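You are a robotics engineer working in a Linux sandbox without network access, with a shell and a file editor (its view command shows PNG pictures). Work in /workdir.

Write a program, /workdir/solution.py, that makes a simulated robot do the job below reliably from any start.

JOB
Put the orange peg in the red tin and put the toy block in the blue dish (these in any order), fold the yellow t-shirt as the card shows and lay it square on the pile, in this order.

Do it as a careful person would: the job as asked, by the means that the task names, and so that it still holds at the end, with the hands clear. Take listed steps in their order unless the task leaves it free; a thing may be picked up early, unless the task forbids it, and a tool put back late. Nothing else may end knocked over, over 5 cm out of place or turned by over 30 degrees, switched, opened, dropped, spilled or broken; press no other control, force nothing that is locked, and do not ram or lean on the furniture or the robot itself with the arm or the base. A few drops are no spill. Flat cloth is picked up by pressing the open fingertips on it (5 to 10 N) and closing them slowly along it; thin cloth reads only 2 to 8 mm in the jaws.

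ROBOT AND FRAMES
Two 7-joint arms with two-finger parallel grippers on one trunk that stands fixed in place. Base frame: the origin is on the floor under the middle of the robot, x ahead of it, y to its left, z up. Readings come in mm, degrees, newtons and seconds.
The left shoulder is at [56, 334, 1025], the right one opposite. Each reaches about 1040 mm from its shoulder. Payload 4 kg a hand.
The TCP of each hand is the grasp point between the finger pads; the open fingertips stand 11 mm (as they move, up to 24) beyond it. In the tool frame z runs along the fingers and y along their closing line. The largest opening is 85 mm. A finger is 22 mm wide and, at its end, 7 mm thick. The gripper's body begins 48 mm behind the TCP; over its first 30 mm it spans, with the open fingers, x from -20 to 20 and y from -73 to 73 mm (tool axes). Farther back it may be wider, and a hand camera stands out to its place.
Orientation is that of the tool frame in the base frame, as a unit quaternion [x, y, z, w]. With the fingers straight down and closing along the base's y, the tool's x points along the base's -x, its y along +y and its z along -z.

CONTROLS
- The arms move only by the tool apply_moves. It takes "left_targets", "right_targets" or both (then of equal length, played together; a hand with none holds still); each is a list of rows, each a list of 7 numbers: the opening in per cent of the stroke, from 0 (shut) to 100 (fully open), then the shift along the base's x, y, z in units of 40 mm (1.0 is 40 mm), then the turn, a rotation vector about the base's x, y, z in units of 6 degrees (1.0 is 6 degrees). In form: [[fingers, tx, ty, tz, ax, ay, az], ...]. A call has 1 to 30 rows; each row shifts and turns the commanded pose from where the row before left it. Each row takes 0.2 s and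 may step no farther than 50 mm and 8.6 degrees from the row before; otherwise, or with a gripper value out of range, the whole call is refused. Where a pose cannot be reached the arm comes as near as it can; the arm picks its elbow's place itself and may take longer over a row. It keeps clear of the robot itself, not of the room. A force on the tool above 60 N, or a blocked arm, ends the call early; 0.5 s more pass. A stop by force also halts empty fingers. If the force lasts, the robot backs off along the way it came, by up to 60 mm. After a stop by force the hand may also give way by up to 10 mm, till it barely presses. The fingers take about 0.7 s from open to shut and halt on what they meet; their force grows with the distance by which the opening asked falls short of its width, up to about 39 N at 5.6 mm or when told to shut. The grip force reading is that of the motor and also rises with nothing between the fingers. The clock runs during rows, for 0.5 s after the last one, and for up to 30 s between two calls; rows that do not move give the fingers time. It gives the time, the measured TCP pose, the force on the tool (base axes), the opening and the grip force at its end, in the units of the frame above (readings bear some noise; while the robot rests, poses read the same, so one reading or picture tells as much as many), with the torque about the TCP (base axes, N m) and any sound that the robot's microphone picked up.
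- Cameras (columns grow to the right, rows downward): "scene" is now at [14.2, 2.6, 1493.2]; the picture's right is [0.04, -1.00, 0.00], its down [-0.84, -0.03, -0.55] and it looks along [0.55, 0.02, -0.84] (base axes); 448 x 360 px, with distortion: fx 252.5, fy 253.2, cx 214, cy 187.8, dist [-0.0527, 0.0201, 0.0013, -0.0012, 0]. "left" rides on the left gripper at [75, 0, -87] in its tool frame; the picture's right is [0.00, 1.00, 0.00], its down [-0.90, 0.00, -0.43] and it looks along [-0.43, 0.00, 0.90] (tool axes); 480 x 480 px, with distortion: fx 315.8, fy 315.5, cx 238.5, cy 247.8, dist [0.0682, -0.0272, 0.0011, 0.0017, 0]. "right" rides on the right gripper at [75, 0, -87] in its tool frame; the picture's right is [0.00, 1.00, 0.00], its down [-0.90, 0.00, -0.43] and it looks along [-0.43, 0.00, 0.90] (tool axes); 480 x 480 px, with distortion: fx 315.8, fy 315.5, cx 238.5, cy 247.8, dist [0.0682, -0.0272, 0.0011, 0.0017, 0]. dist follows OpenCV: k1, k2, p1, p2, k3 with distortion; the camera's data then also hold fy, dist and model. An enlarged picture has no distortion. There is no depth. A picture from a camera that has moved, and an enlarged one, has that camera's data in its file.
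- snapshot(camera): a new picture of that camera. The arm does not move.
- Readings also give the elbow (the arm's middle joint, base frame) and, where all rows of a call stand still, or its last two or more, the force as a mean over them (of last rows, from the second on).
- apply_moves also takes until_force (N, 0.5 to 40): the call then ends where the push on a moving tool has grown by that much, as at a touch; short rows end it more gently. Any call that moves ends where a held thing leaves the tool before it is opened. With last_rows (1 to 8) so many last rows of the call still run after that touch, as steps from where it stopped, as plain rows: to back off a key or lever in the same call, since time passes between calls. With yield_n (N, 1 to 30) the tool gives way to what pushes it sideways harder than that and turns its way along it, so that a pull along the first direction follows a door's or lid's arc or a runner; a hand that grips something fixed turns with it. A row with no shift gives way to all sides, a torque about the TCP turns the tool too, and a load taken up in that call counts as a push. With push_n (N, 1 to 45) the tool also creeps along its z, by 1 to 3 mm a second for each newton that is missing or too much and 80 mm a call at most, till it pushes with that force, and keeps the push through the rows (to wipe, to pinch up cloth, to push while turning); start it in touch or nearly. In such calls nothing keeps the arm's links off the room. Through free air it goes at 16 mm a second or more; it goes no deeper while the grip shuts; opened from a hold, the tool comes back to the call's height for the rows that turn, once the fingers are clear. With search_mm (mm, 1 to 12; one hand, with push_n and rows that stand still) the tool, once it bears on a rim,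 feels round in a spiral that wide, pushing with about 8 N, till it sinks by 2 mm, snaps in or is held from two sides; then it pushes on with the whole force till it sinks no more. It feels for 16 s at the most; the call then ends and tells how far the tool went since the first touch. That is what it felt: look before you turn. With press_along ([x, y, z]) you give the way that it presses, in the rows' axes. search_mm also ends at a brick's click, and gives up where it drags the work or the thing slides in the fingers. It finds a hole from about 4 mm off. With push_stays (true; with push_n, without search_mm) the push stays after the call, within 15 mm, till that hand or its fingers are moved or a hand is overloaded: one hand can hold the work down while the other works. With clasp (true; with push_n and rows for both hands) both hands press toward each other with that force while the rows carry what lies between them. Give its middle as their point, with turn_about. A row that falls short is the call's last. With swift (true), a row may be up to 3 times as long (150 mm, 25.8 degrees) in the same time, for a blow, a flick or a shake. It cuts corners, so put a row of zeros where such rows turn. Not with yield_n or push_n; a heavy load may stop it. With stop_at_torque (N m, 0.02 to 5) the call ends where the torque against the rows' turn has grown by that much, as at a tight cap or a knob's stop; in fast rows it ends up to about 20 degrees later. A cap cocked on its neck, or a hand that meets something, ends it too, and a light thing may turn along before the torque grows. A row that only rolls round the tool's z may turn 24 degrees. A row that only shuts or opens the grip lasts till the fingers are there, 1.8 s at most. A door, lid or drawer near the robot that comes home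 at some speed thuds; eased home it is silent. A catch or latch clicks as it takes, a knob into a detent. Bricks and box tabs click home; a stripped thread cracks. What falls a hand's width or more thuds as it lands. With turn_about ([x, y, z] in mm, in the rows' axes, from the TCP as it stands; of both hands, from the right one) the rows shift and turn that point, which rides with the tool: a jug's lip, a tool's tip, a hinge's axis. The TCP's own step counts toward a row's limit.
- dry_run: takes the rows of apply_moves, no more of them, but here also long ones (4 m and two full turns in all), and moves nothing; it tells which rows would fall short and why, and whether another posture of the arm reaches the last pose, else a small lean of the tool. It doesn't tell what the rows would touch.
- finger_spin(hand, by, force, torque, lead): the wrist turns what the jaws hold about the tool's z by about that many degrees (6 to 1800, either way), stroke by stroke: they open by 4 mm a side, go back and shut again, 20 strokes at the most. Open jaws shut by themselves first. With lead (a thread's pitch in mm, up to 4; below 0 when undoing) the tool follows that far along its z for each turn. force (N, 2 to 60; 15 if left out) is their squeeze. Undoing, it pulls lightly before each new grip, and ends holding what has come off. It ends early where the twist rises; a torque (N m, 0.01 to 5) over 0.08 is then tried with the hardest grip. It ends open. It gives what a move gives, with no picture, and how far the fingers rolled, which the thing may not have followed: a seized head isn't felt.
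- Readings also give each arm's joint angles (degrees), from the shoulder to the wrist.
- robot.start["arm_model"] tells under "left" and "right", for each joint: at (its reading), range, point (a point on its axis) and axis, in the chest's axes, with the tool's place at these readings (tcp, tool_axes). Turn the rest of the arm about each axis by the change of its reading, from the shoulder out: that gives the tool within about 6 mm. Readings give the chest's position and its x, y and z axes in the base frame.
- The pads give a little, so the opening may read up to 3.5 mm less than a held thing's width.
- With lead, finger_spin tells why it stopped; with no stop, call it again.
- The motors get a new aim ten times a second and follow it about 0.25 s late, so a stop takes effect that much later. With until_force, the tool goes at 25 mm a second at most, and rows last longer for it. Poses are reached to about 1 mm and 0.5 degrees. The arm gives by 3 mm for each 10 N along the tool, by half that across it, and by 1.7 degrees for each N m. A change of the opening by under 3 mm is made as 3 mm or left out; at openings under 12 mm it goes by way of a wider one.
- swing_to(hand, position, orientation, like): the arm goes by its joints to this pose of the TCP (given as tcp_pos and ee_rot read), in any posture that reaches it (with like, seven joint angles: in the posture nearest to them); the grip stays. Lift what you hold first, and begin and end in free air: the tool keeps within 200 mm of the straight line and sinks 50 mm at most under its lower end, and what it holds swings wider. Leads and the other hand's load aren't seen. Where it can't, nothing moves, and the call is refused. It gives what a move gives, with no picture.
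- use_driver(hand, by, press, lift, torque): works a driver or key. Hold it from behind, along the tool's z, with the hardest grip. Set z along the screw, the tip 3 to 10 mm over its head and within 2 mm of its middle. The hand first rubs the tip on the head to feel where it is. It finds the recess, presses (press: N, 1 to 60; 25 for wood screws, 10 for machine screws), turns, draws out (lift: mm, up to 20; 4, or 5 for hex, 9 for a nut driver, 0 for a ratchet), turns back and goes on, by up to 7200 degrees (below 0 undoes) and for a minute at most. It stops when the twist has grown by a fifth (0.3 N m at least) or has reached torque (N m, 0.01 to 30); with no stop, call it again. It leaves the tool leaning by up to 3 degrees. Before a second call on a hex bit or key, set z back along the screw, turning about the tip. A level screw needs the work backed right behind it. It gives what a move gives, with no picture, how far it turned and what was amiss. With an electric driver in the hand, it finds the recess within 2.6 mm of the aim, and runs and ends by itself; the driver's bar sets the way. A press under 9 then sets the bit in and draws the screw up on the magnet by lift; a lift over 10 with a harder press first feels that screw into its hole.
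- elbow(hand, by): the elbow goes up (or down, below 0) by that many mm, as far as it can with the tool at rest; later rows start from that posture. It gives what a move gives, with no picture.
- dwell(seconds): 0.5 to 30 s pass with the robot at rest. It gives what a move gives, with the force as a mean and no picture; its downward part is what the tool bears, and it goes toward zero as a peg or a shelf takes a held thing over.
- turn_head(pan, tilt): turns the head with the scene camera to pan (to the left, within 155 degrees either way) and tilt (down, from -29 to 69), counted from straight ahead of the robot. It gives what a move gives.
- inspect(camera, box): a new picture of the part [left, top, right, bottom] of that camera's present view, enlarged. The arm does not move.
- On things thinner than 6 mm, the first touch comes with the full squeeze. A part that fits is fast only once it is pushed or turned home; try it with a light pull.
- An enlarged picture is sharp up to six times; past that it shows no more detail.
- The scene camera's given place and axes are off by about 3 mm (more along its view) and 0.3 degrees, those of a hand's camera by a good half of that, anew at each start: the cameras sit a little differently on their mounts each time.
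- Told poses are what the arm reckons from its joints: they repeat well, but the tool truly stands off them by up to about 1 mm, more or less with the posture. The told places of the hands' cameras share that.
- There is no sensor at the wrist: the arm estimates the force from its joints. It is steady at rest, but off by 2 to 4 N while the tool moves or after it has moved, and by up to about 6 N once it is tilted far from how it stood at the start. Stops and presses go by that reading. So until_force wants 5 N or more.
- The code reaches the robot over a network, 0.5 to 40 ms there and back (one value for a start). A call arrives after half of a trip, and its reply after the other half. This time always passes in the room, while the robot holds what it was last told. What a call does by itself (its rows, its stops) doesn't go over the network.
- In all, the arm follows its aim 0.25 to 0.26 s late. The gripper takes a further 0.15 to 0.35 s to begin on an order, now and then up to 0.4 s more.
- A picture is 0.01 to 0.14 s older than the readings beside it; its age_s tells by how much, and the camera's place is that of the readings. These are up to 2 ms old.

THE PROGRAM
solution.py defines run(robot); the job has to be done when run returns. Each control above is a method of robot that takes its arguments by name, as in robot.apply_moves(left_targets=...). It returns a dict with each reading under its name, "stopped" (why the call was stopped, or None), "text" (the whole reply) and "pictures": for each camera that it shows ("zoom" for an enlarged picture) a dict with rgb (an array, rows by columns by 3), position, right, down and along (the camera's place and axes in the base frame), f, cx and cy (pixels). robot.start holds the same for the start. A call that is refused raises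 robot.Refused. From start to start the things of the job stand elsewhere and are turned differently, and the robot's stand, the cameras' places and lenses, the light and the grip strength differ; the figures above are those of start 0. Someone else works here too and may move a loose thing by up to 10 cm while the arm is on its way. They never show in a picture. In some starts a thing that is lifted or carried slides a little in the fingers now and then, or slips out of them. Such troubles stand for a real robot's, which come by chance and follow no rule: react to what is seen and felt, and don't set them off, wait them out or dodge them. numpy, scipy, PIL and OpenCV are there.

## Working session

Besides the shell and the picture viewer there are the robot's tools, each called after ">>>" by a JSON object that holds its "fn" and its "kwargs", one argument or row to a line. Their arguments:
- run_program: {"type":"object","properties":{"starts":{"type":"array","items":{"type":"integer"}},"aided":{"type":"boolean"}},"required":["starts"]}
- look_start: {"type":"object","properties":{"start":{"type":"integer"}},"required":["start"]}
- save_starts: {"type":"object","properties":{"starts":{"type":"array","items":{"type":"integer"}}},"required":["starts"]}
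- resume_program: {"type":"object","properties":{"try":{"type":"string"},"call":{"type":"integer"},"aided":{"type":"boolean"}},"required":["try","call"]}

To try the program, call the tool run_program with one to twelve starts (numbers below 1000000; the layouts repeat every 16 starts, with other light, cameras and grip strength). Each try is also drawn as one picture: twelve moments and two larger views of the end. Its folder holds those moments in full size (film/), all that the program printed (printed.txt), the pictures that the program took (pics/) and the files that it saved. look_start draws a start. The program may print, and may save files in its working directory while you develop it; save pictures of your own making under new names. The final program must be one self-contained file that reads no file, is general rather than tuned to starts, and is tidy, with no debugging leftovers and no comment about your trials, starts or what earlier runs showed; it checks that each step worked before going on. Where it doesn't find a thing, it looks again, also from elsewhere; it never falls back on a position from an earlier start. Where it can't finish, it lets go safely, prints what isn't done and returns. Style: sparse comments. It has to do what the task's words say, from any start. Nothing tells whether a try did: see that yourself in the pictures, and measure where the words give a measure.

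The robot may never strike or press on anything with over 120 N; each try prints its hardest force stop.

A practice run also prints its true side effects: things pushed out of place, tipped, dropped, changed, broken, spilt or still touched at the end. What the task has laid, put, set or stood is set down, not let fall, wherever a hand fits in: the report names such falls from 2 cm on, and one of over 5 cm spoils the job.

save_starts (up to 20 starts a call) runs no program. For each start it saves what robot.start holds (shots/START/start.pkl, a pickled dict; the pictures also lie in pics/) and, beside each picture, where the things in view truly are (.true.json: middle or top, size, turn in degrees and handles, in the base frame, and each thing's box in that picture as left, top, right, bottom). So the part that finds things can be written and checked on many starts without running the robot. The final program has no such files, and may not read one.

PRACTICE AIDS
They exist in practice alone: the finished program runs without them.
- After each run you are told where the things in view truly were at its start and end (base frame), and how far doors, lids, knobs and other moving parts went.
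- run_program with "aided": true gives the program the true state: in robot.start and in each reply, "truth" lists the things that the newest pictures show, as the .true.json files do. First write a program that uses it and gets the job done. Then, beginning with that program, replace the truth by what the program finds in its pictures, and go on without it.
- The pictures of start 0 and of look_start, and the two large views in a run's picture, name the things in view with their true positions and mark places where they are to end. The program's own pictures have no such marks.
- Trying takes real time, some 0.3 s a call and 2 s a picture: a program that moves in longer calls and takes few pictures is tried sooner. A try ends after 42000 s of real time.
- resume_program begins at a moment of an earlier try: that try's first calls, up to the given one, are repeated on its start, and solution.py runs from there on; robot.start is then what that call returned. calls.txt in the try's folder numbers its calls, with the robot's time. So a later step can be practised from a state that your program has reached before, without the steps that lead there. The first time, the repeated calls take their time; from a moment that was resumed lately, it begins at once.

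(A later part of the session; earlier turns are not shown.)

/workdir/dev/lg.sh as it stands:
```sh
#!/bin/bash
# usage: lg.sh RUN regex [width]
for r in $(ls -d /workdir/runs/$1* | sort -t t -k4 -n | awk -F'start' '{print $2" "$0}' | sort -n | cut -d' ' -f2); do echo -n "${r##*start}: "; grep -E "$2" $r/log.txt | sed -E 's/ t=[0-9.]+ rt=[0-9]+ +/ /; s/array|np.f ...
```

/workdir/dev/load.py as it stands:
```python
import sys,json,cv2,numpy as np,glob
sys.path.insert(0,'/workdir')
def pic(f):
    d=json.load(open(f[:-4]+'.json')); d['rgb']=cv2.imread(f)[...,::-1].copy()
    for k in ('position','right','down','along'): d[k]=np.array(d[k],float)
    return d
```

>>> {"fn": "run_program", "kwargs": {
  "starts": [7,13,14,15,17,33,3,6,49,65,81,97]
}}

```text
start 7: the program ran to its end; ended at 290 s after 179 calls; force stops 0; side effects: none; picture: runs/026_start7/film.png
truly, at the start (base frame, mm): orange peg middle [493.0, 303.0, 748.0], turned -118.0 degrees; red tin top [614.0, 363.0, 744.0], turned 75.0 degrees; toy block middle [586.0, -161.0, 756.0], turned 158.0 degrees; blue dish top [695.0, -370.0, 744.0], turned -90.0 degrees; yellow t-shirt middle [625.0, 40.0, 742.0], its own corners (two of the hem, then the upper outer ends) [[420.0, 191.0, 742.0], [420.0, -111.0, 743.0], [726.0, -190.0, 743.0], [726.0, 270.0, 743.0]], the middle of its top edge [805.0, 40.0, 742.0], 100% lying open; folded green t-shirt middle [530.0, -330.0, 791.0], turned -90.0 degrees; folded cream t-shirt middle [532.0, -325.0, 770.0], turned -89.0 degrees; folded blue t-shirt middle [527.0, -331.0, 750.0], turned -91.0 degrees; red tin middle [614.0, 363.0, 760.0], turned 75.0 degrees; blue dish middle [695.0, -370.0, 750.0], turned -90.0 degrees
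truly, at the end (base frame, mm): orange peg middle [619.0, 363.0, 752.0], turned 179.0 degrees; red tin top [614.0, 363.0, 744.0], turned 75.0 degrees; toy block middle [693.0, -370.0, 760.0], turned 177.0 degrees; blue dish top [695.0, -370.0, 744.0], turned -90.0 degrees; yellow t-shirt middle [517.0, -337.0, 820.0], its own corners (two of the hem, then the upper outer ends) [[590.0, -324.0, 818.0], [586.0, -340.0, 823.0], [531.0, -273.0, 818.0], [520.0, -399.0, 820.0]], the middle of its top edge [591.0, -336.0, 825.0], 21% lying open; folded green t-shirt middle [530.0, -330.0, 791.0], turned -90.0 degrees; folded cream t-shirt middle [532.0, -325.0, 770.0], turned -89.0 degrees; folded blue t-shirt middle [527.0, -331.0, 750.0], turned -91.0 degrees; red tin middle [614.0, 363.0, 760.0], turned 75.0 degrees; blue dish middle [695.0, -370.0, 750.0], turned -90.0 degrees

start 13: the program ran to its end; ended at 292 s after 181 calls; force stops 0; side effects: none; picture: runs/026_start13/film.png
truly, at the start (base frame, mm): orange peg middle [599.0, 328.0, 748.0], turned 24.0 degrees; red tin top [568.0, 482.0, 744.0], turned -106.0 degrees; toy block middle [725.0, -205.0, 756.0], turned 108.0 degrees; blue dish top [695.0, -320.0, 744.0], turned -90.0 degrees; yellow t-shirt middle [625.0, 90.0, 742.0], its own corners (two of the hem, then the upper outer ends) [[420.0, 241.0, 742.0], [420.0, -61.0, 743.0], [726.0, -140.0, 743.0], [726.0, 320.0, 743.0]], the middle of its top edge [805.0, 90.0, 742.0], 100% lying open; red tin middle [568.0, 482.0, 760.0], turned -106.0 degrees; folded green t-shirt middle [531.0, -280.0, 791.0], turned -90.0 degrees; folded cream t-shirt middle [532.0, -275.0, 770.0], turned -89.0 degrees; folded blue t-shirt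 middle [527.0, -281.0, 750.0], turned -91.0 degrees; blue dish middle [695.0, -320.0, 750.0], turned -90.0 degrees
truly, at the end (base frame, mm): orange peg middle [570.0, 479.0, 752.0], turned 16.0 degrees; red tin top [568.0, 482.0, 744.0], turned -106.0 degrees; toy block middle [701.0, -319.0, 760.0], turned -179.0 degrees; blue dish top [695.0, -320.0, 744.0], turned -90.0 degrees; yellow t-shirt middle [530.0, -287.0, 816.0], its own corners (two of the hem, then the upper outer ends) [[618.0, -274.0, 813.0], [615.0, -303.0, 809.0], [522.0, -233.0, 812.0], [543.0, -332.0, 813.0]], the middle of its top edge [618.0, -273.0, 816.0], 25% lying open; red tin middle [568.0, 482.0, 760.0], turned -106.0 degrees; folded green t-shirt middle [531.0, -280.0, 791.0], turned -90.0 degrees; folded cream t-shirt middle [532.0, -275.0, 770.0], turned -89.0 degrees; folded blue t-shirt middle [527.0, -281.0, 750.0], turned -91.0 degrees; blue dish middle [695.0, -320.0, 750.0], turned -90.0 degrees

start 14: the program ran to its end; ended at 291 s after 181 calls; force stops 0; side effects: none; picture: runs/026_start14/film.png
truly, at the start (base frame, mm): orange peg middle [550.0, 394.0, 748.0], turned -68.0 degrees; red tin top [655.0, 435.0, 744.0], turned -90.0 degrees; toy block middle [727.0, -188.0, 756.0], turned 77.0 degrees; blue dish top [695.0, -320.0, 744.0], turned -90.0 degrees; yellow t-shirt middle [622.0, 119.0, 742.0], its own corners (two of the hem, then the upper outer ends) [[415.0, 267.0, 742.0], [419.0, -34.0, 742.0], [726.0, -110.0, 743.0], [720.0, 350.0, 743.0]], the middle of its top edge [802.0, 121.0, 742.0], 100% lying open; folded green t-shirt middle [530.0, -280.0, 791.0], turned -90.0 degrees; folded cream t-shirt middle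 [532.0, -275.0, 770.0], turned -89.0 degrees; folded blue t-shirt middle [527.0, -281.0, 750.0], turned -91.0 degrees; blue dish middle [695.0, -320.0, 750.0], turned -90.0 degrees; red tin middle [655.0, 435.0, 760.0], turned -90.0 degrees
truly, at the end (base frame, mm): orange peg middle [654.0, 432.0, 752.0], turned 5.0 degrees; red tin top [655.0, 435.0, 744.0], turned -90.0 degrees; toy block middle [695.0, -321.0, 760.0], turned 91.0 degrees; blue dish top [695.0, -320.0, 744.0], turned -90.0 degrees; yellow t-shirt middle [522.0, -287.0, 815.0], its own corners (two of the hem, then the upper outer ends) [[602.0, -283.0, 810.0], [613.0, -301.0, 811.0], [520.0, -219.0, 810.0], [527.0, -331.0, 814.0]], the middle of its top edge [612.0, -281.0, 833.0], 24% lying open; red tin middle [655.0, 435.0, 760.0], turned -90.0 degrees; folded green t-shirt middle [530.0, -280.0, 791.0], turned -90.0 degrees; folded cream t-shirt middle [532.0, -275.0, 770.0], turned -89.0 degrees; folded blue t-shirt middle [527.0, -281.0, 750.0], turned -91.0 degrees; blue dish middle [695.0, -320.0, 750.0], turned -90.0 degrees

start 15: the program ran to its end; ended at 289 s after 179 calls; force stops 0; side effects: none; picture: runs/026_start15/film.png
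truly, at the start (base frame, mm): orange peg middle [517.0, 438.0, 748.0], turned 131.0 degrees; red tin top [655.0, 385.0, 744.0], turned -90.0 degrees; toy block middle [728.0, -273.0, 756.0], turned -43.0 degrees; blue dish top [695.0, -370.0, 744.0], turned -90.0 degrees; yellow t-shirt middle [633.0, 57.0, 742.0], its own corners (two of the hem, then the upper outer ends) [[441.0, 224.0, 742.0], [416.0, -76.0, 742.0], [714.0, -180.0, 743.0], [752.0, 279.0, 743.0]], the middle of its top edge [812.0, 43.0, 742.0], 100% lying open; red tin middle [655.0, 385.0, 760.0], turned -90.0 degrees; folded green t-shirt middle [530.0, -330.0, 791.0], turned -90.0 degrees; folded cream t-shirt middle [532.0, -325.0, 770.0], turned -89.0 degrees; folded blue t-shirt middle [527.0, -331.0, 750.0], turned -91.0 degrees; blue dish middle [695.0, -370.0, 750.0], turned -90.0 degrees
truly, at the end (base frame, mm): orange peg middle [657.0, 384.0, 752.0], turned -179.0 degrees; red tin top [655.0, 385.0, 744.0], turned -90.0 degrees; toy block middle [695.0, -370.0, 760.0], turned -93.0 degrees; blue dish top [695.0, -370.0, 744.0], turned -90.0 degrees; yellow t-shirt middle [513.0, -326.0, 818.0], its own corners (two of the hem, then the upper outer ends) [[588.0, -319.0, 816.0], [570.0, -345.0, 814.0], [524.0, -263.0, 811.0], [520.0, -391.0, 823.0]], the middle of its top edge [607.0, -343.0, 818.0], 23% lying open; folded green t-shirt middle [530.0, -330.0, 791.0], turned -90.0 degrees; folded cream t-shirt middle [532.0, -325.0, 770.0], turned -89.0 degrees; folded blue t-shirt middle [527.0, -331.0, 750.0], turned -91.0 degrees; red tin middle [655.0, 385.0, 760.0], turned -90.0 degrees; blue dish middle [695.0, -370.0, 750.0], turned -90.0 degrees

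start 17: the program ran to its end; ended at 294 s after 179 calls; force stops 0; side effects: none; picture: runs/026_start17/film.png
truly, at the start (base frame, mm): orange peg middle [466.0, 226.0, 748.0], turned 7.0 degrees; red tin top [501.0, 402.0, 744.0], turned -116.0 degrees; toy block middle [700.0, -307.0, 756.0], turned -131.0 degrees; blue dish top [695.0, -420.0, 744.0], turned -90.0 degrees; yellow t-shirt middle [625.0, -10.0, 742.0], its own corners (two of the hem, then the upper outer ends) [[420.0, 141.0, 742.0], [420.0, -161.0, 743.0], [726.0, -240.0, 743.0], [726.0, 220.0, 743.0]], the middle of its top edge [805.0, -10.0, 742.0], 100% lying open; red tin middle [501.0, 402.0, 760.0], turned -116.0 degrees; folded green t-shirt middle [531.0, -380.0, 791.0], turned -90.0 degrees; folded cream t-shirt middle [532.0, -375.0, 770.0], turned -89.0 degrees; folded blue t-shirt middle [527.0, -381.0, 750.0], turned -91.0 degrees
truly, at the end (base frame, mm): orange peg middle [503.0, 400.0, 752.0], turned 11.0 degrees; red tin top [501.0, 402.0, 744.0], turned -116.0 degrees; toy block middle [696.0, -421.0, 760.0], turned 172.0 degrees; yellow t-shirt middle [541.0, -375.0, 816.0], its own corners (two of the hem, then the upper outer ends) [[626.0, -374.0, 810.0], [616.0, -382.0, 815.0], [537.0, -308.0, 810.0], [552.0, -432.0, 816.0]], the middle of its top edge [632.0, -384.0, 816.0], 23% lying open; folded green t-shirt middle [531.0, -380.0, 791.0], turned -90.0 degrees; red tin middle [501.0, 402.0, 760.0], turned -116.0 degrees; folded cream t-shirt middle [532.0, -375.0, 770.0], turned -89.0 degrees; folded blue t-shirt middle [527.0, -381.0, 750.0], turned -91.0 degrees; blue dish middle [695.0, -420.0, 750.0], turned -90.0 degrees

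start 33: the program ran to its end; ended at 306 s after 193 calls; force stops 0; side effects: none; picture: runs/026_start33/film.png
truly, at the start (base frame, mm): orange peg middle [466.0, 226.0, 748.0], turned 7.0 degrees; red tin top [501.0, 402.0, 744.0], turned -116.0 degrees; toy block middle [700.0, -307.0, 756.0], turned -131.0 degrees; blue dish top [695.0, -420.0, 744.0], turned -90.0 degrees; yellow t-shirt middle [625.0, -10.0, 742.0], its own corners (two of the hem, then the upper outer ends) [[420.0, 141.0, 742.0], [420.0, -161.0, 743.0], [726.0, -240.0, 743.0], [726.0, 220.0, 743.0]], the middle of its top edge [805.0, -10.0, 742.0], 100% lying open; folded green t-shirt middle [530.0, -380.0, 791.0], turned -90.0 degrees; folded cream t-shirt middle [532.0, -375.0, 770.0], turned -89.0 degrees; folded blue t-shirt middle [527.0, -381.0, 750.0], turned -91.0 degrees; red tin middle [501.0, 402.0, 760.0], turned -116.0 degrees; blue dish middle [695.0, -420.0, 750.0], turned -90.0 degrees
truly, at the end (base frame, mm): orange peg middle [502.0, 399.0, 752.0], turned 9.0 degrees; red tin top [501.0, 402.0, 744.0], turned -116.0 degrees; toy block middle [694.0, -422.0, 760.0], turned 172.0 degrees; blue dish top [695.0, -420.0, 744.0], turned -90.0 degrees; yellow t-shirt middle [522.0, -387.0, 818.0], its own corners (two of the hem, then the upper outer ends) [[599.0, -369.0, 810.0], [601.0, -403.0, 815.0], [523.0, -309.0, 815.0], [518.0, -435.0, 822.0]], the middle of its top edge [608.0, -397.0, 818.0], 22% lying open; folded green t-shirt middle [530.0, -380.0, 791.0], turned -90.0 degrees; red tin middle [501.0, 402.0, 760.0], turned -116.0 degrees; folded cream t-shirt middle [532.0, -375.0, 770.0], turned -89.0 degrees; folded blue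 t-shirt middle [527.0, -381.0, 750.0], turned -91.0 degrees; blue dish middle [695.0, -420.0, 750.0], turned -90.0 degrees

start 3: the program ran to its end; ended at 296 s after 179 calls; force stops 0; side effects: none; picture: runs/026_start3/film.png
truly, at the start (base frame, mm): orange peg middle [500.0, 358.0, 748.0], turned 108.0 degrees; red tin top [705.0, 385.0, 744.0], turned -90.0 degrees; toy block middle [663.0, -162.0, 756.0], turned 6.0 degrees; blue dish top [745.0, -370.0, 744.0], turned -90.0 degrees; yellow t-shirt middle [688.0, 54.0, 742.0], its own corners (two of the hem, then the upper outer ends) [[482.0, 203.0, 742.0], [484.0, -98.0, 743.0], [790.0, -176.0, 743.0], [787.0, 285.0, 743.0]], the middle of its top edge [868.0, 55.0, 742.0], 100% lying open; red tin middle [705.0, 385.0, 760.0], turned -90.0 degrees; folded green t-shirt middle [580.0, -330.0, 791.0], turned -90.0 degrees; folded cream t-shirt middle [582.0, -325.0, 770.0], turned -89.0 degrees; folded blue t-shirt middle [577.0, -331.0, 750.0], turned -91.0 degrees; blue dish middle [745.0, -370.0, 750.0], turned -90.0 degrees
truly, at the end (base frame, mm): orange peg middle [709.0, 385.0, 752.0], turned -175.0 degrees; red tin top [705.0, 385.0, 744.0], turned -90.0 degrees; toy block middle [740.0, -370.0, 760.0], turned 87.0 degrees; blue dish top [745.0, -370.0, 744.0], turned -90.0 degrees; yellow t-shirt middle [576.0, -331.0, 816.0], its own corners (two of the hem, then the upper outer ends) [[662.0, -310.0, 817.0], [665.0, -362.0, 810.0], [585.0, -277.0, 810.0], [561.0, -383.0, 824.0]], the middle of its top edge [663.0, -330.0, 808.0], 27% lying open; folded green t-shirt middle [580.0, -330.0, 791.0], turned -90.0 degrees; folded cream t-shirt middle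 [582.0, -325.0, 770.0], turned -89.0 degrees; folded blue t-shirt middle [577.0, -331.0, 750.0], turned -91.0 degrees; red tin middle [705.0, 385.0, 760.0], turned -90.0 degrees; blue dish middle [745.0, -370.0, 750.0], turned -90.0 degrees

start 6: the program ran to its end; ended at 289 s after 179 calls; force stops 0; side effects: none; picture: runs/026_start6/film.png
truly, at the start (base frame, mm): orange peg middle [560.0, 444.0, 748.0], turned 9.0 degrees; red tin top [655.0, 335.0, 744.0], turned -90.0 degrees; toy block middle [776.0, -267.0, 756.0], turned 148.0 degrees; blue dish top [695.0, -420.0, 744.0], turned -90.0 degrees; yellow t-shirt middle [625.0, -10.0, 742.0], its own corners (two of the hem, then the upper outer ends) [[420.0, 141.0, 742.0], [420.0, -161.0, 743.0], [726.0, -240.0, 743.0], [726.0, 220.0, 743.0]], the middle of its top edge [805.0, -10.0, 742.0], 100% lying open; folded green t-shirt middle [530.0, -380.0, 791.0], turned -90.0 degrees; folded cream t-shirt middle [532.0, -375.0, 770.0], turned -89.0 degrees; folded blue t-shirt middle [527.0, -381.0, 750.0], turned -91.0 degrees; red tin middle [655.0, 335.0, 760.0], turned -90.0 degrees; blue dish middle [695.0, -420.0, 750.0], turned -90.0 degrees
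truly, at the end (base frame, mm): orange peg middle [656.0, 333.0, 752.0], turned 4.0 degrees; red tin top [655.0, 335.0, 744.0], turned -90.0 degrees; toy block middle [693.0, -421.0, 760.0], turned 172.0 degrees; blue dish top [695.0, -420.0, 744.0], turned -90.0 degrees; yellow t-shirt middle [521.0, -382.0, 815.0], its own corners (two of the hem, then the upper outer ends) [[605.0, -383.0, 817.0], [583.0, -408.0, 816.0], [528.0, -321.0, 816.0], [529.0, -437.0, 817.0]], the middle of its top edge [607.0, -382.0, 820.0], 25% lying open; folded green t-shirt middle [530.0, -380.0, 791.0], turned -90.0 degrees; folded cream t-shirt middle [532.0, -375.0, 770.0], turned -89.0 degrees; folded blue t-shirt middle [527.0, -381.0, 750.0], turned -91.0 degrees; blue dish middle [695.0, -420.0, 750.0], turned -90.0 degrees; red tin middle [655.0, 335.0, 760.0], turned -90.0 degrees

start 49: the program ran to its end; ended at 283 s after 179 calls; force stops 0; side effects: none; picture: runs/026_start49/film.png
truly, at the start (base frame, mm): orange peg middle [466.0, 226.0, 748.0], turned 7.0 degrees; red tin top [501.0, 402.0, 744.0], turned -116.0 degrees; toy block middle [700.0, -307.0, 756.0], turned -131.0 degrees; blue dish top [695.0, -420.0, 744.0], turned -90.0 degrees; yellow t-shirt middle [625.0, -10.0, 742.0], its own corners (two of the hem, then the upper outer ends) [[420.0, 141.0, 742.0], [420.0, -161.0, 743.0], [726.0, -240.0, 743.0], [726.0, 220.0, 743.0]], the middle of its top edge [805.0, -10.0, 742.0], 100% lying open; folded green t-shirt middle [530.0, -380.0, 791.0], turned -90.0 degrees; folded cream t-shirt middle [532.0, -375.0, 770.0], turned -89.0 degrees; red tin middle [501.0, 402.0, 760.0], turned -116.0 degrees; folded blue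 t-shirt middle [527.0, -381.0, 750.0], turned -91.0 degrees; blue dish middle [695.0, -420.0, 750.0], turned -90.0 degrees
truly, at the end (base frame, mm): orange peg middle [503.0, 401.0, 752.0], turned 12.0 degrees; red tin top [501.0, 402.0, 744.0], turned -116.0 degrees; toy block middle [694.0, -418.0, 760.0], turned -98.0 degrees; blue dish top [695.0, -420.0, 744.0], turned -90.0 degrees; yellow t-shirt middle [521.0, -380.0, 815.0], its own corners (two of the hem, then the upper outer ends) [[607.0, -355.0, 819.0], [614.0, -407.0, 818.0], [512.0, -338.0, 808.0], [532.0, -439.0, 821.0]], the middle of its top edge [610.0, -377.0, 814.0], 27% lying open; folded green t-shirt middle [530.0, -380.0, 791.0], turned -90.0 degrees; red tin middle [501.0, 402.0, 760.0], turned -116.0 degrees; folded cream t-shirt middle [532.0, -375.0, 770.0], turned -89.0 degrees; folded blue t-shirt middle [527.0, -381.0, 750.0], turned -91.0 degrees; blue dish middle [695.0, -420.0, 750.0], turned -90.0 degrees

start 65: the program ran to its end; ended at 281 s after 179 calls; force stops 0; side effects: none; picture: runs/026_start65/film.png
truly, at the start (base frame, mm): orange peg middle [466.0, 226.0, 748.0], turned 7.0 degrees; red tin top [501.0, 402.0, 744.0], turned -116.0 degrees; toy block middle [700.0, -307.0, 756.0], turned -131.0 degrees; blue dish top [695.0, -420.0, 744.0], turned -90.0 degrees; yellow t-shirt middle [625.0, -10.0, 742.0], its own corners (two of the hem, then the upper outer ends) [[420.0, 141.0, 742.0], [420.0, -161.0, 743.0], [726.0, -240.0, 743.0], [726.0, 220.0, 743.0]], the middle of its top edge [805.0, -10.0, 742.0], 100% lying open; folded green t-shirt middle [531.0, -380.0, 791.0], turned -90.0 degrees; folded cream t-shirt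 middle [532.0, -375.0, 770.0], turned -89.0 degrees; folded blue t-shirt middle [527.0, -381.0, 750.0], turned -91.0 degrees; blue dish middle [695.0, -420.0, 750.0], turned -90.0 degrees; red tin middle [501.0, 402.0, 760.0], turned -116.0 degrees
truly, at the end (base frame, mm): orange peg middle [502.0, 404.0, 752.0], turned 14.0 degrees; red tin top [501.0, 402.0, 744.0], turned -116.0 degrees; toy block middle [694.0, -419.0, 760.0], turned 172.0 degrees; blue dish top [695.0, -420.0, 744.0], turned -90.0 degrees; yellow t-shirt middle [528.0, -393.0, 816.0], its own corners (two of the hem, then the upper outer ends) [[605.0, -384.0, 810.0], [621.0, -412.0, 812.0], [544.0, -345.0, 812.0], [536.0, -432.0, 815.0]], the middle of its top edge [612.0, -379.0, 812.0], 26% lying open; folded green t-shirt middle [531.0, -380.0, 791.0], turned -90.0 degrees; red tin middle [501.0, 402.0, 760.0], turned -116.0 degrees; folded cream t-shirt middle [532.0, -375.0, 770.0], turned -89.0 degrees; folded blue t-shirt middle [527.0, -381.0, 750.0], turned -91.0 degrees; blue dish middle [695.0, -420.0, 750.0], turned -90.0 degrees

start 81: the program ran to its end; ended at 288 s after 179 calls; force stops 0; side effects: none; picture: runs/026_start81/film.png
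truly, at the start (base frame, mm): orange peg middle [466.0, 226.0, 748.0], turned 7.0 degrees; red tin top [501.0, 402.0, 744.0], turned -116.0 degrees; toy block middle [700.0, -307.0, 756.0], turned -131.0 degrees; blue dish top [695.0, -420.0, 744.0], turned -90.0 degrees; yellow t-shirt middle [625.0, -10.0, 742.0], its own corners (two of the hem, then the upper outer ends) [[420.0, 141.0, 742.0], [420.0, -161.0, 743.0], [726.0, -240.0, 743.0], [726.0, 220.0, 743.0]], the middle of its top edge [805.0, -10.0, 742.0], 100% lying open; folded green t-shirt middle [531.0, -380.0, 791.0], turned -90.0 degrees; folded cream t-shirt middle [532.0, -375.0, 770.0], turned -89.0 degrees; red tin middle [501.0, 402.0, 760.0], turned -116.0 degrees; folded blue t-shirt middle [527.0, -381.0, 750.0], turned -91.0 degrees; blue dish middle [695.0, -420.0, 750.0], turned -90.0 degrees
truly, at the end (base frame, mm): orange peg middle [502.0, 401.0, 752.0], turned 12.0 degrees; red tin top [501.0, 402.0, 744.0], turned -116.0 degrees; toy block middle [693.0, -419.0, 760.0], turned 172.0 degrees; blue dish top [695.0, -420.0, 744.0], turned -90.0 degrees; yellow t-shirt middle [520.0, -379.0, 816.0], its own corners (two of the hem, then the upper outer ends) [[606.0, -365.0, 811.0], [601.0, -418.0, 815.0], [528.0, -318.0, 815.0], [509.0, -423.0, 817.0]], the middle of its top edge [605.0, -380.0, 822.0], 27% lying open; folded green t-shirt middle [531.0, -380.0, 791.0], turned -90.0 degrees; red tin middle [501.0, 402.0, 760.0], turned -116.0 degrees; folded cream t-shirt middle [532.0, -375.0, 770.0], turned -89.0 degrees; folded blue t-shirt middle [527.0, -381.0, 750.0], turned -91.0 degrees; blue dish middle [695.0, -420.0, 750.0], turned -90.0 degrees

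start 97: the program ran to its end; ended at 301 s after 192 calls; force stops 0; side effects: none; picture: runs/026_start97/film.png
truly, at the start (base frame, mm): orange peg middle [466.0, 226.0, 748.0], turned 7.0 degrees; red tin top [501.0, 402.0, 744.0], turned -116.0 degrees; toy block middle [700.0, -307.0, 756.0], turned -131.0 degrees; blue dish top [695.0, -420.0, 744.0], turned -90.0 degrees; yellow t-shirt middle [625.0, -10.0, 742.0], its own corners (two of the hem, then the upper outer ends) [[420.0, 141.0, 742.0], [420.0, -161.0, 743.0], [726.0, -240.0, 743.0], [726.0, 220.0, 743.0]], the middle of its top edge [805.0, -10.0, 742.0], 100% lying open; folded green t-shirt middle [530.0, -380.0, 791.0], turned -90.0 degrees; folded cream t-shirt middle [532.0, -375.0, 770.0], turned -89.0 degrees; folded blue t-shirt middle [527.0, -381.0, 750.0], turned -91.0 degrees; red tin middle [501.0, 402.0, 760.0], turned -116.0 degrees; blue dish middle [695.0, -420.0, 750.0], turned -90.0 degrees
truly, at the end (base frame, mm): orange peg middle [503.0, 402.0, 752.0], turned 12.0 degrees; red tin top [501.0, 402.0, 744.0], turned -116.0 degrees; toy block middle [695.0, -421.0, 760.0], turned 172.0 degrees; blue dish top [695.0, -420.0, 744.0], turned -90.0 degrees; yellow t-shirt middle [517.0, -384.0, 818.0], its own corners (two of the hem, then the upper outer ends) [[581.0, -361.0, 813.0], [588.0, -420.0, 812.0], [534.0, -343.0, 823.0], [527.0, -428.0, 822.0]], the middle of its top edge [610.0, -377.0, 818.0], 25% lying open; folded green t-shirt middle [530.0, -380.0, 791.0], turned -90.0 degrees; red tin middle [501.0, 402.0, 760.0], turned -116.0 degrees; folded cream t-shirt middle [532.0, -375.0, 770.0], turned -89.0 degrees; folded blue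 t-shirt middle [527.0, -381.0, 750.0], turned -91.0 degrees; blue dish middle [695.0, -420.0, 750.0], turned -90.0 degrees
```

```bash
cd /workdir; dev/lg.sh 026 '^strip|^bundle|^behind|MISS|NOT|BACK|TROUBLE|!!|^q ' 260 x | sed -E 's/(strip|bundle) [^;]*, ([0-9]+)\.[0-9]* ?, ([0-9]+)\.[0-9]* ;/\1 \2x\3;/g'; python3 dev/grid.py 026 right -4 12 130 0.15,0.05,0.85,0.7; cp /tmp/a.png /tmp/b.png; python3 dev/fin.py 026; python3 -c "
import cv2,numpy as np
cv2.imwrite('/tmp/a.png',np.vstack([cv2.imread('/tmp/a.png'),cv2.imread('/tmp/b.png')]))"
```

```text
3: strip 386x164;bundle 202x168;behind 11 ;
6: strip 392x160;bundle 205x167;behind 0 ;
7: strip 400x152;bundle 207x167;behind 0 ;
13: strip 399x153;bundle 209x168;behind 0 ;q right 2. 25. 51. 93. -20. 72. 52. ;
14: strip 396x156;bundle 207x166;behind 0 ;q right 5. 26. 56. 93. -22. 72. 55. ;
15: strip 390x158;bundle 215x166;behind 66 ;
17: strip 387x152;bundle 210x158;behind 0 ;
33: strip 401x157;bundle 213x166;behind 0 ;
49: strip 400x167;bundle 208x176;behind 0 ;
65: strip 394x168;bundle 203x175;behind 0 ;
81: strip 399x167;bundle 208x184;behind 0 ;
97: strip 394x170;bundle 214x189;behind 45 ;
026_start3 out near/far/right/left [-15   7   6   2] size 187 x 182 turn -4 fill 0.92 pile 198 x 180
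026_start6 out near/far/right/left [-12   2  -3  -7] size 187 x 171 turn 0 fill 0.91 pile 197 x 181
026_start7 out near/far/right/left [-12 -12  -8 -12] size 175 x 161 turn -1 fill 0.69 pile 199 x 181
026_start13 out near/far/right/left [-17   0   1 -16] size 182 x 168 turn -1 fill 0.93 pile 199 x 183
026_start14 out near/far/right/left [ -2  -6  -1 -13] size 184 x 170 turn 3 fill 0.92 pile 196 x 181
026_start15 out near/far/right/left [  0  -4 -14   0] size 194 x 167 turn -1 fill 0.86 pile 197 x 181
026_start17 out near/far/right/left [-23  17 -15   4] size 190 x 169 turn -4 fill 0.90 pile 199 x 182
026_start33 out near/far/right/left [-10  -7 -11 -10] size 178 x 162 turn 3 fill 0.91 pile 198 x 181
026_start49 out near/far/right/left [-7 -1 -1 -2] size 189 x 177 turn 0 fill 0.94 pile 197 x 181
026_start65 out near/far/right/left [-14  -1   8  -7] size 179 x 184 turn 3 fill 0.92 pile 198 x 181
026_start81 out near/far/right/left [-8  0 -1 -1] size 187 x 175 turn -1 fill 0.94 pile 195 x 179
026_start97 out near/far/right/left [-6 -8  6  2] size 185 x 189 turn 1 fill 0.87 pile 198 x 181
```

View /tmp/a.png

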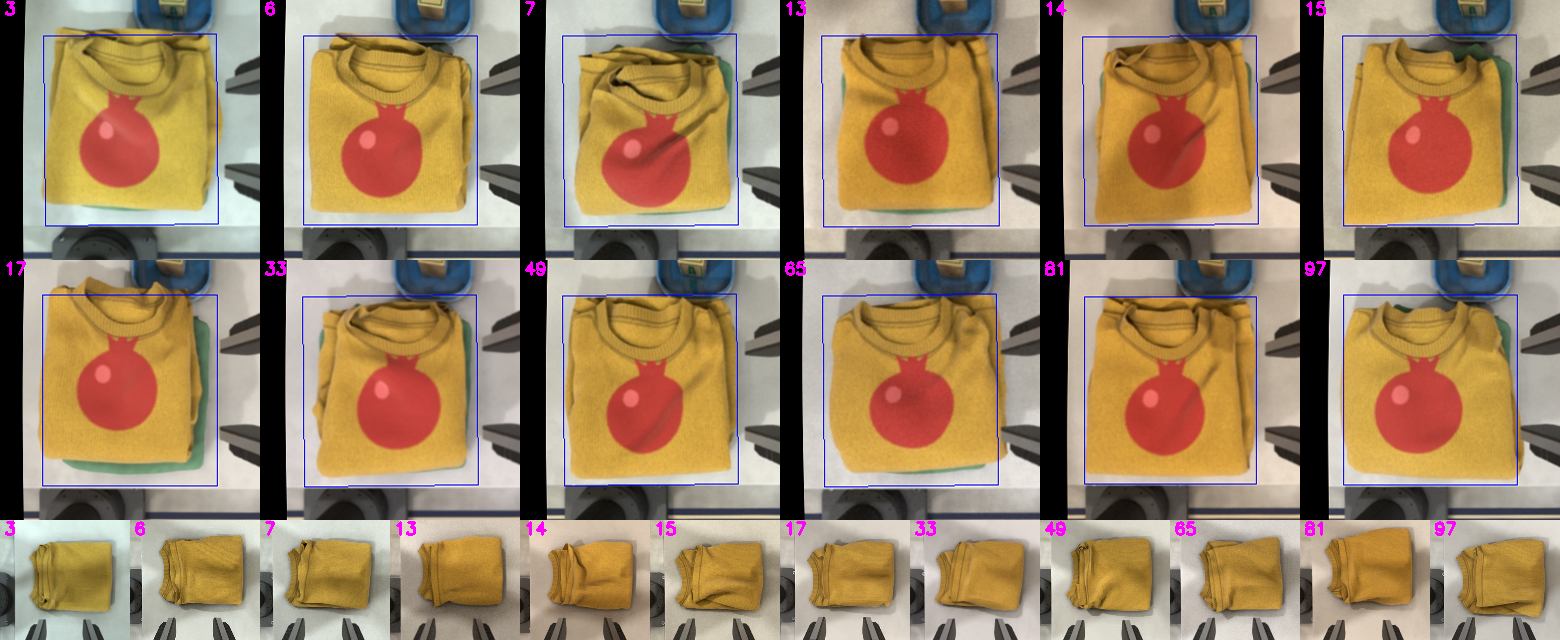

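```bash
cd /workdir; dev/lg.sh 026 '^shut|^behind|^hang|^laid' 1900 | sed -E 's/^([0-9]+):.*(shut[^;]*;behind[^;]*;hang[^;]*;laid[^;]*;)$/\1 \2/; s/ F-?[0-9]+//g; s/(behind|hang)[^;]*(w[0-9.]+)[^;]*(w[0-9.]+);/\1 \2 \3;/g' ; python3 dev/grid.py 026_start7,026_start33,026_start17,026_start49 zoom -3,-2,-1 6 260
```

```text
3 shut | l 535, 64, 751 w6.4 | r 534, -17, 752 w6.4;behind w6.0 w6.0;hang w6.0 w6.0;laid | l 626, -290, 820 w6.0 | r 628, -375, 817 w6.0;
6 shut | l 498, 53, 750 w6.4 | r 494, -28, 752 w3.8;behind w4.8 w3.5;hang w4.8 w3.5;laid | l 578, -341, 822 w4.8 | r 577, -429, 822 w2.6;
7 shut | l 491, 66, 752 w6.5 | r 483, -14, 750 w6.5;behind w5.3 w5.3;hang w5.3 w5.3;laid | l 574, -293, 822 w5.3 | r 575, -380, 822 w5.3;
13 shut | l 500, 126, 751 w8.4 | r 498, 46, 751 w7.6;behind w7.2 w7.2;hang w7.2 w6.8;laid | l 575, -233, 822 w7.2 | r 575, -319, 821 w6.8;
14 shut | l 501, 114, 752 w4.8 | r 497, 32, 751 w7.6;behind w4.4 w7.2;hang w4.0 w6.8;laid | l 577, -238, 821 w4.0 | r 578, -325, 821 w7.2;
15 shut | l 486, 56, 751 w6.9 | r 483, -25, 749 w3.6;behind w5.9 w3.6;hang w5.9 w3.6;laid | l 578, -293, 822 w5.9 | r 580, -380, 821 w3.6;
17 shut | l 491, 32, 751 w9.2 | r 493, -48, 751 w7.9;behind w8.2 w6.9;hang w8.2 w6.9;laid | l 578, -352, 820 w8.2 | r 578, -437, 820 w7.3;
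33 shut | l 484, 32, 753 w6.4 | r 482, -49, 749 w3.5;behind w6.1 w3.2;hang w6.1 w3.2;laid | l 577, -357, 825 w6.1 | r 578, -442, 824 w3.2;
49 shut | l 506, 47, 750 w9.5 | r 494, -35, 752 w7.6;behind w6.4 w6.7;hang w5.9 w6.7;laid | l 567, -336, 826 w6.4 | r 567, -421, 825 w6.7;
65 shut | l 495, 48, 750 w4.4 | r 498, -33, 752 w6.8;behind w4.0 w6.4;hang w3.6 w6.4;laid | l 579, -333, 820 w3.6 | r 580, -417, 820 w6.4;
81 shut | l 487, 62, 750 w6.5 | r 492, -21, 753 w7.2;behind w4.0 w6.8;hang w4.0 w6.8;laid | l 574, -334, 827 w4.0 | r 575, -420, 826 w6.8;
97 shut | l 485, 40, 752 w5.9 | r 488, -42, 753 w6.3;behind w4.4 w3.7;hang w4.4 w3.3;laid | l 577, -333, 825 w4.8 | r 579, -417, 825 w3.3;
```

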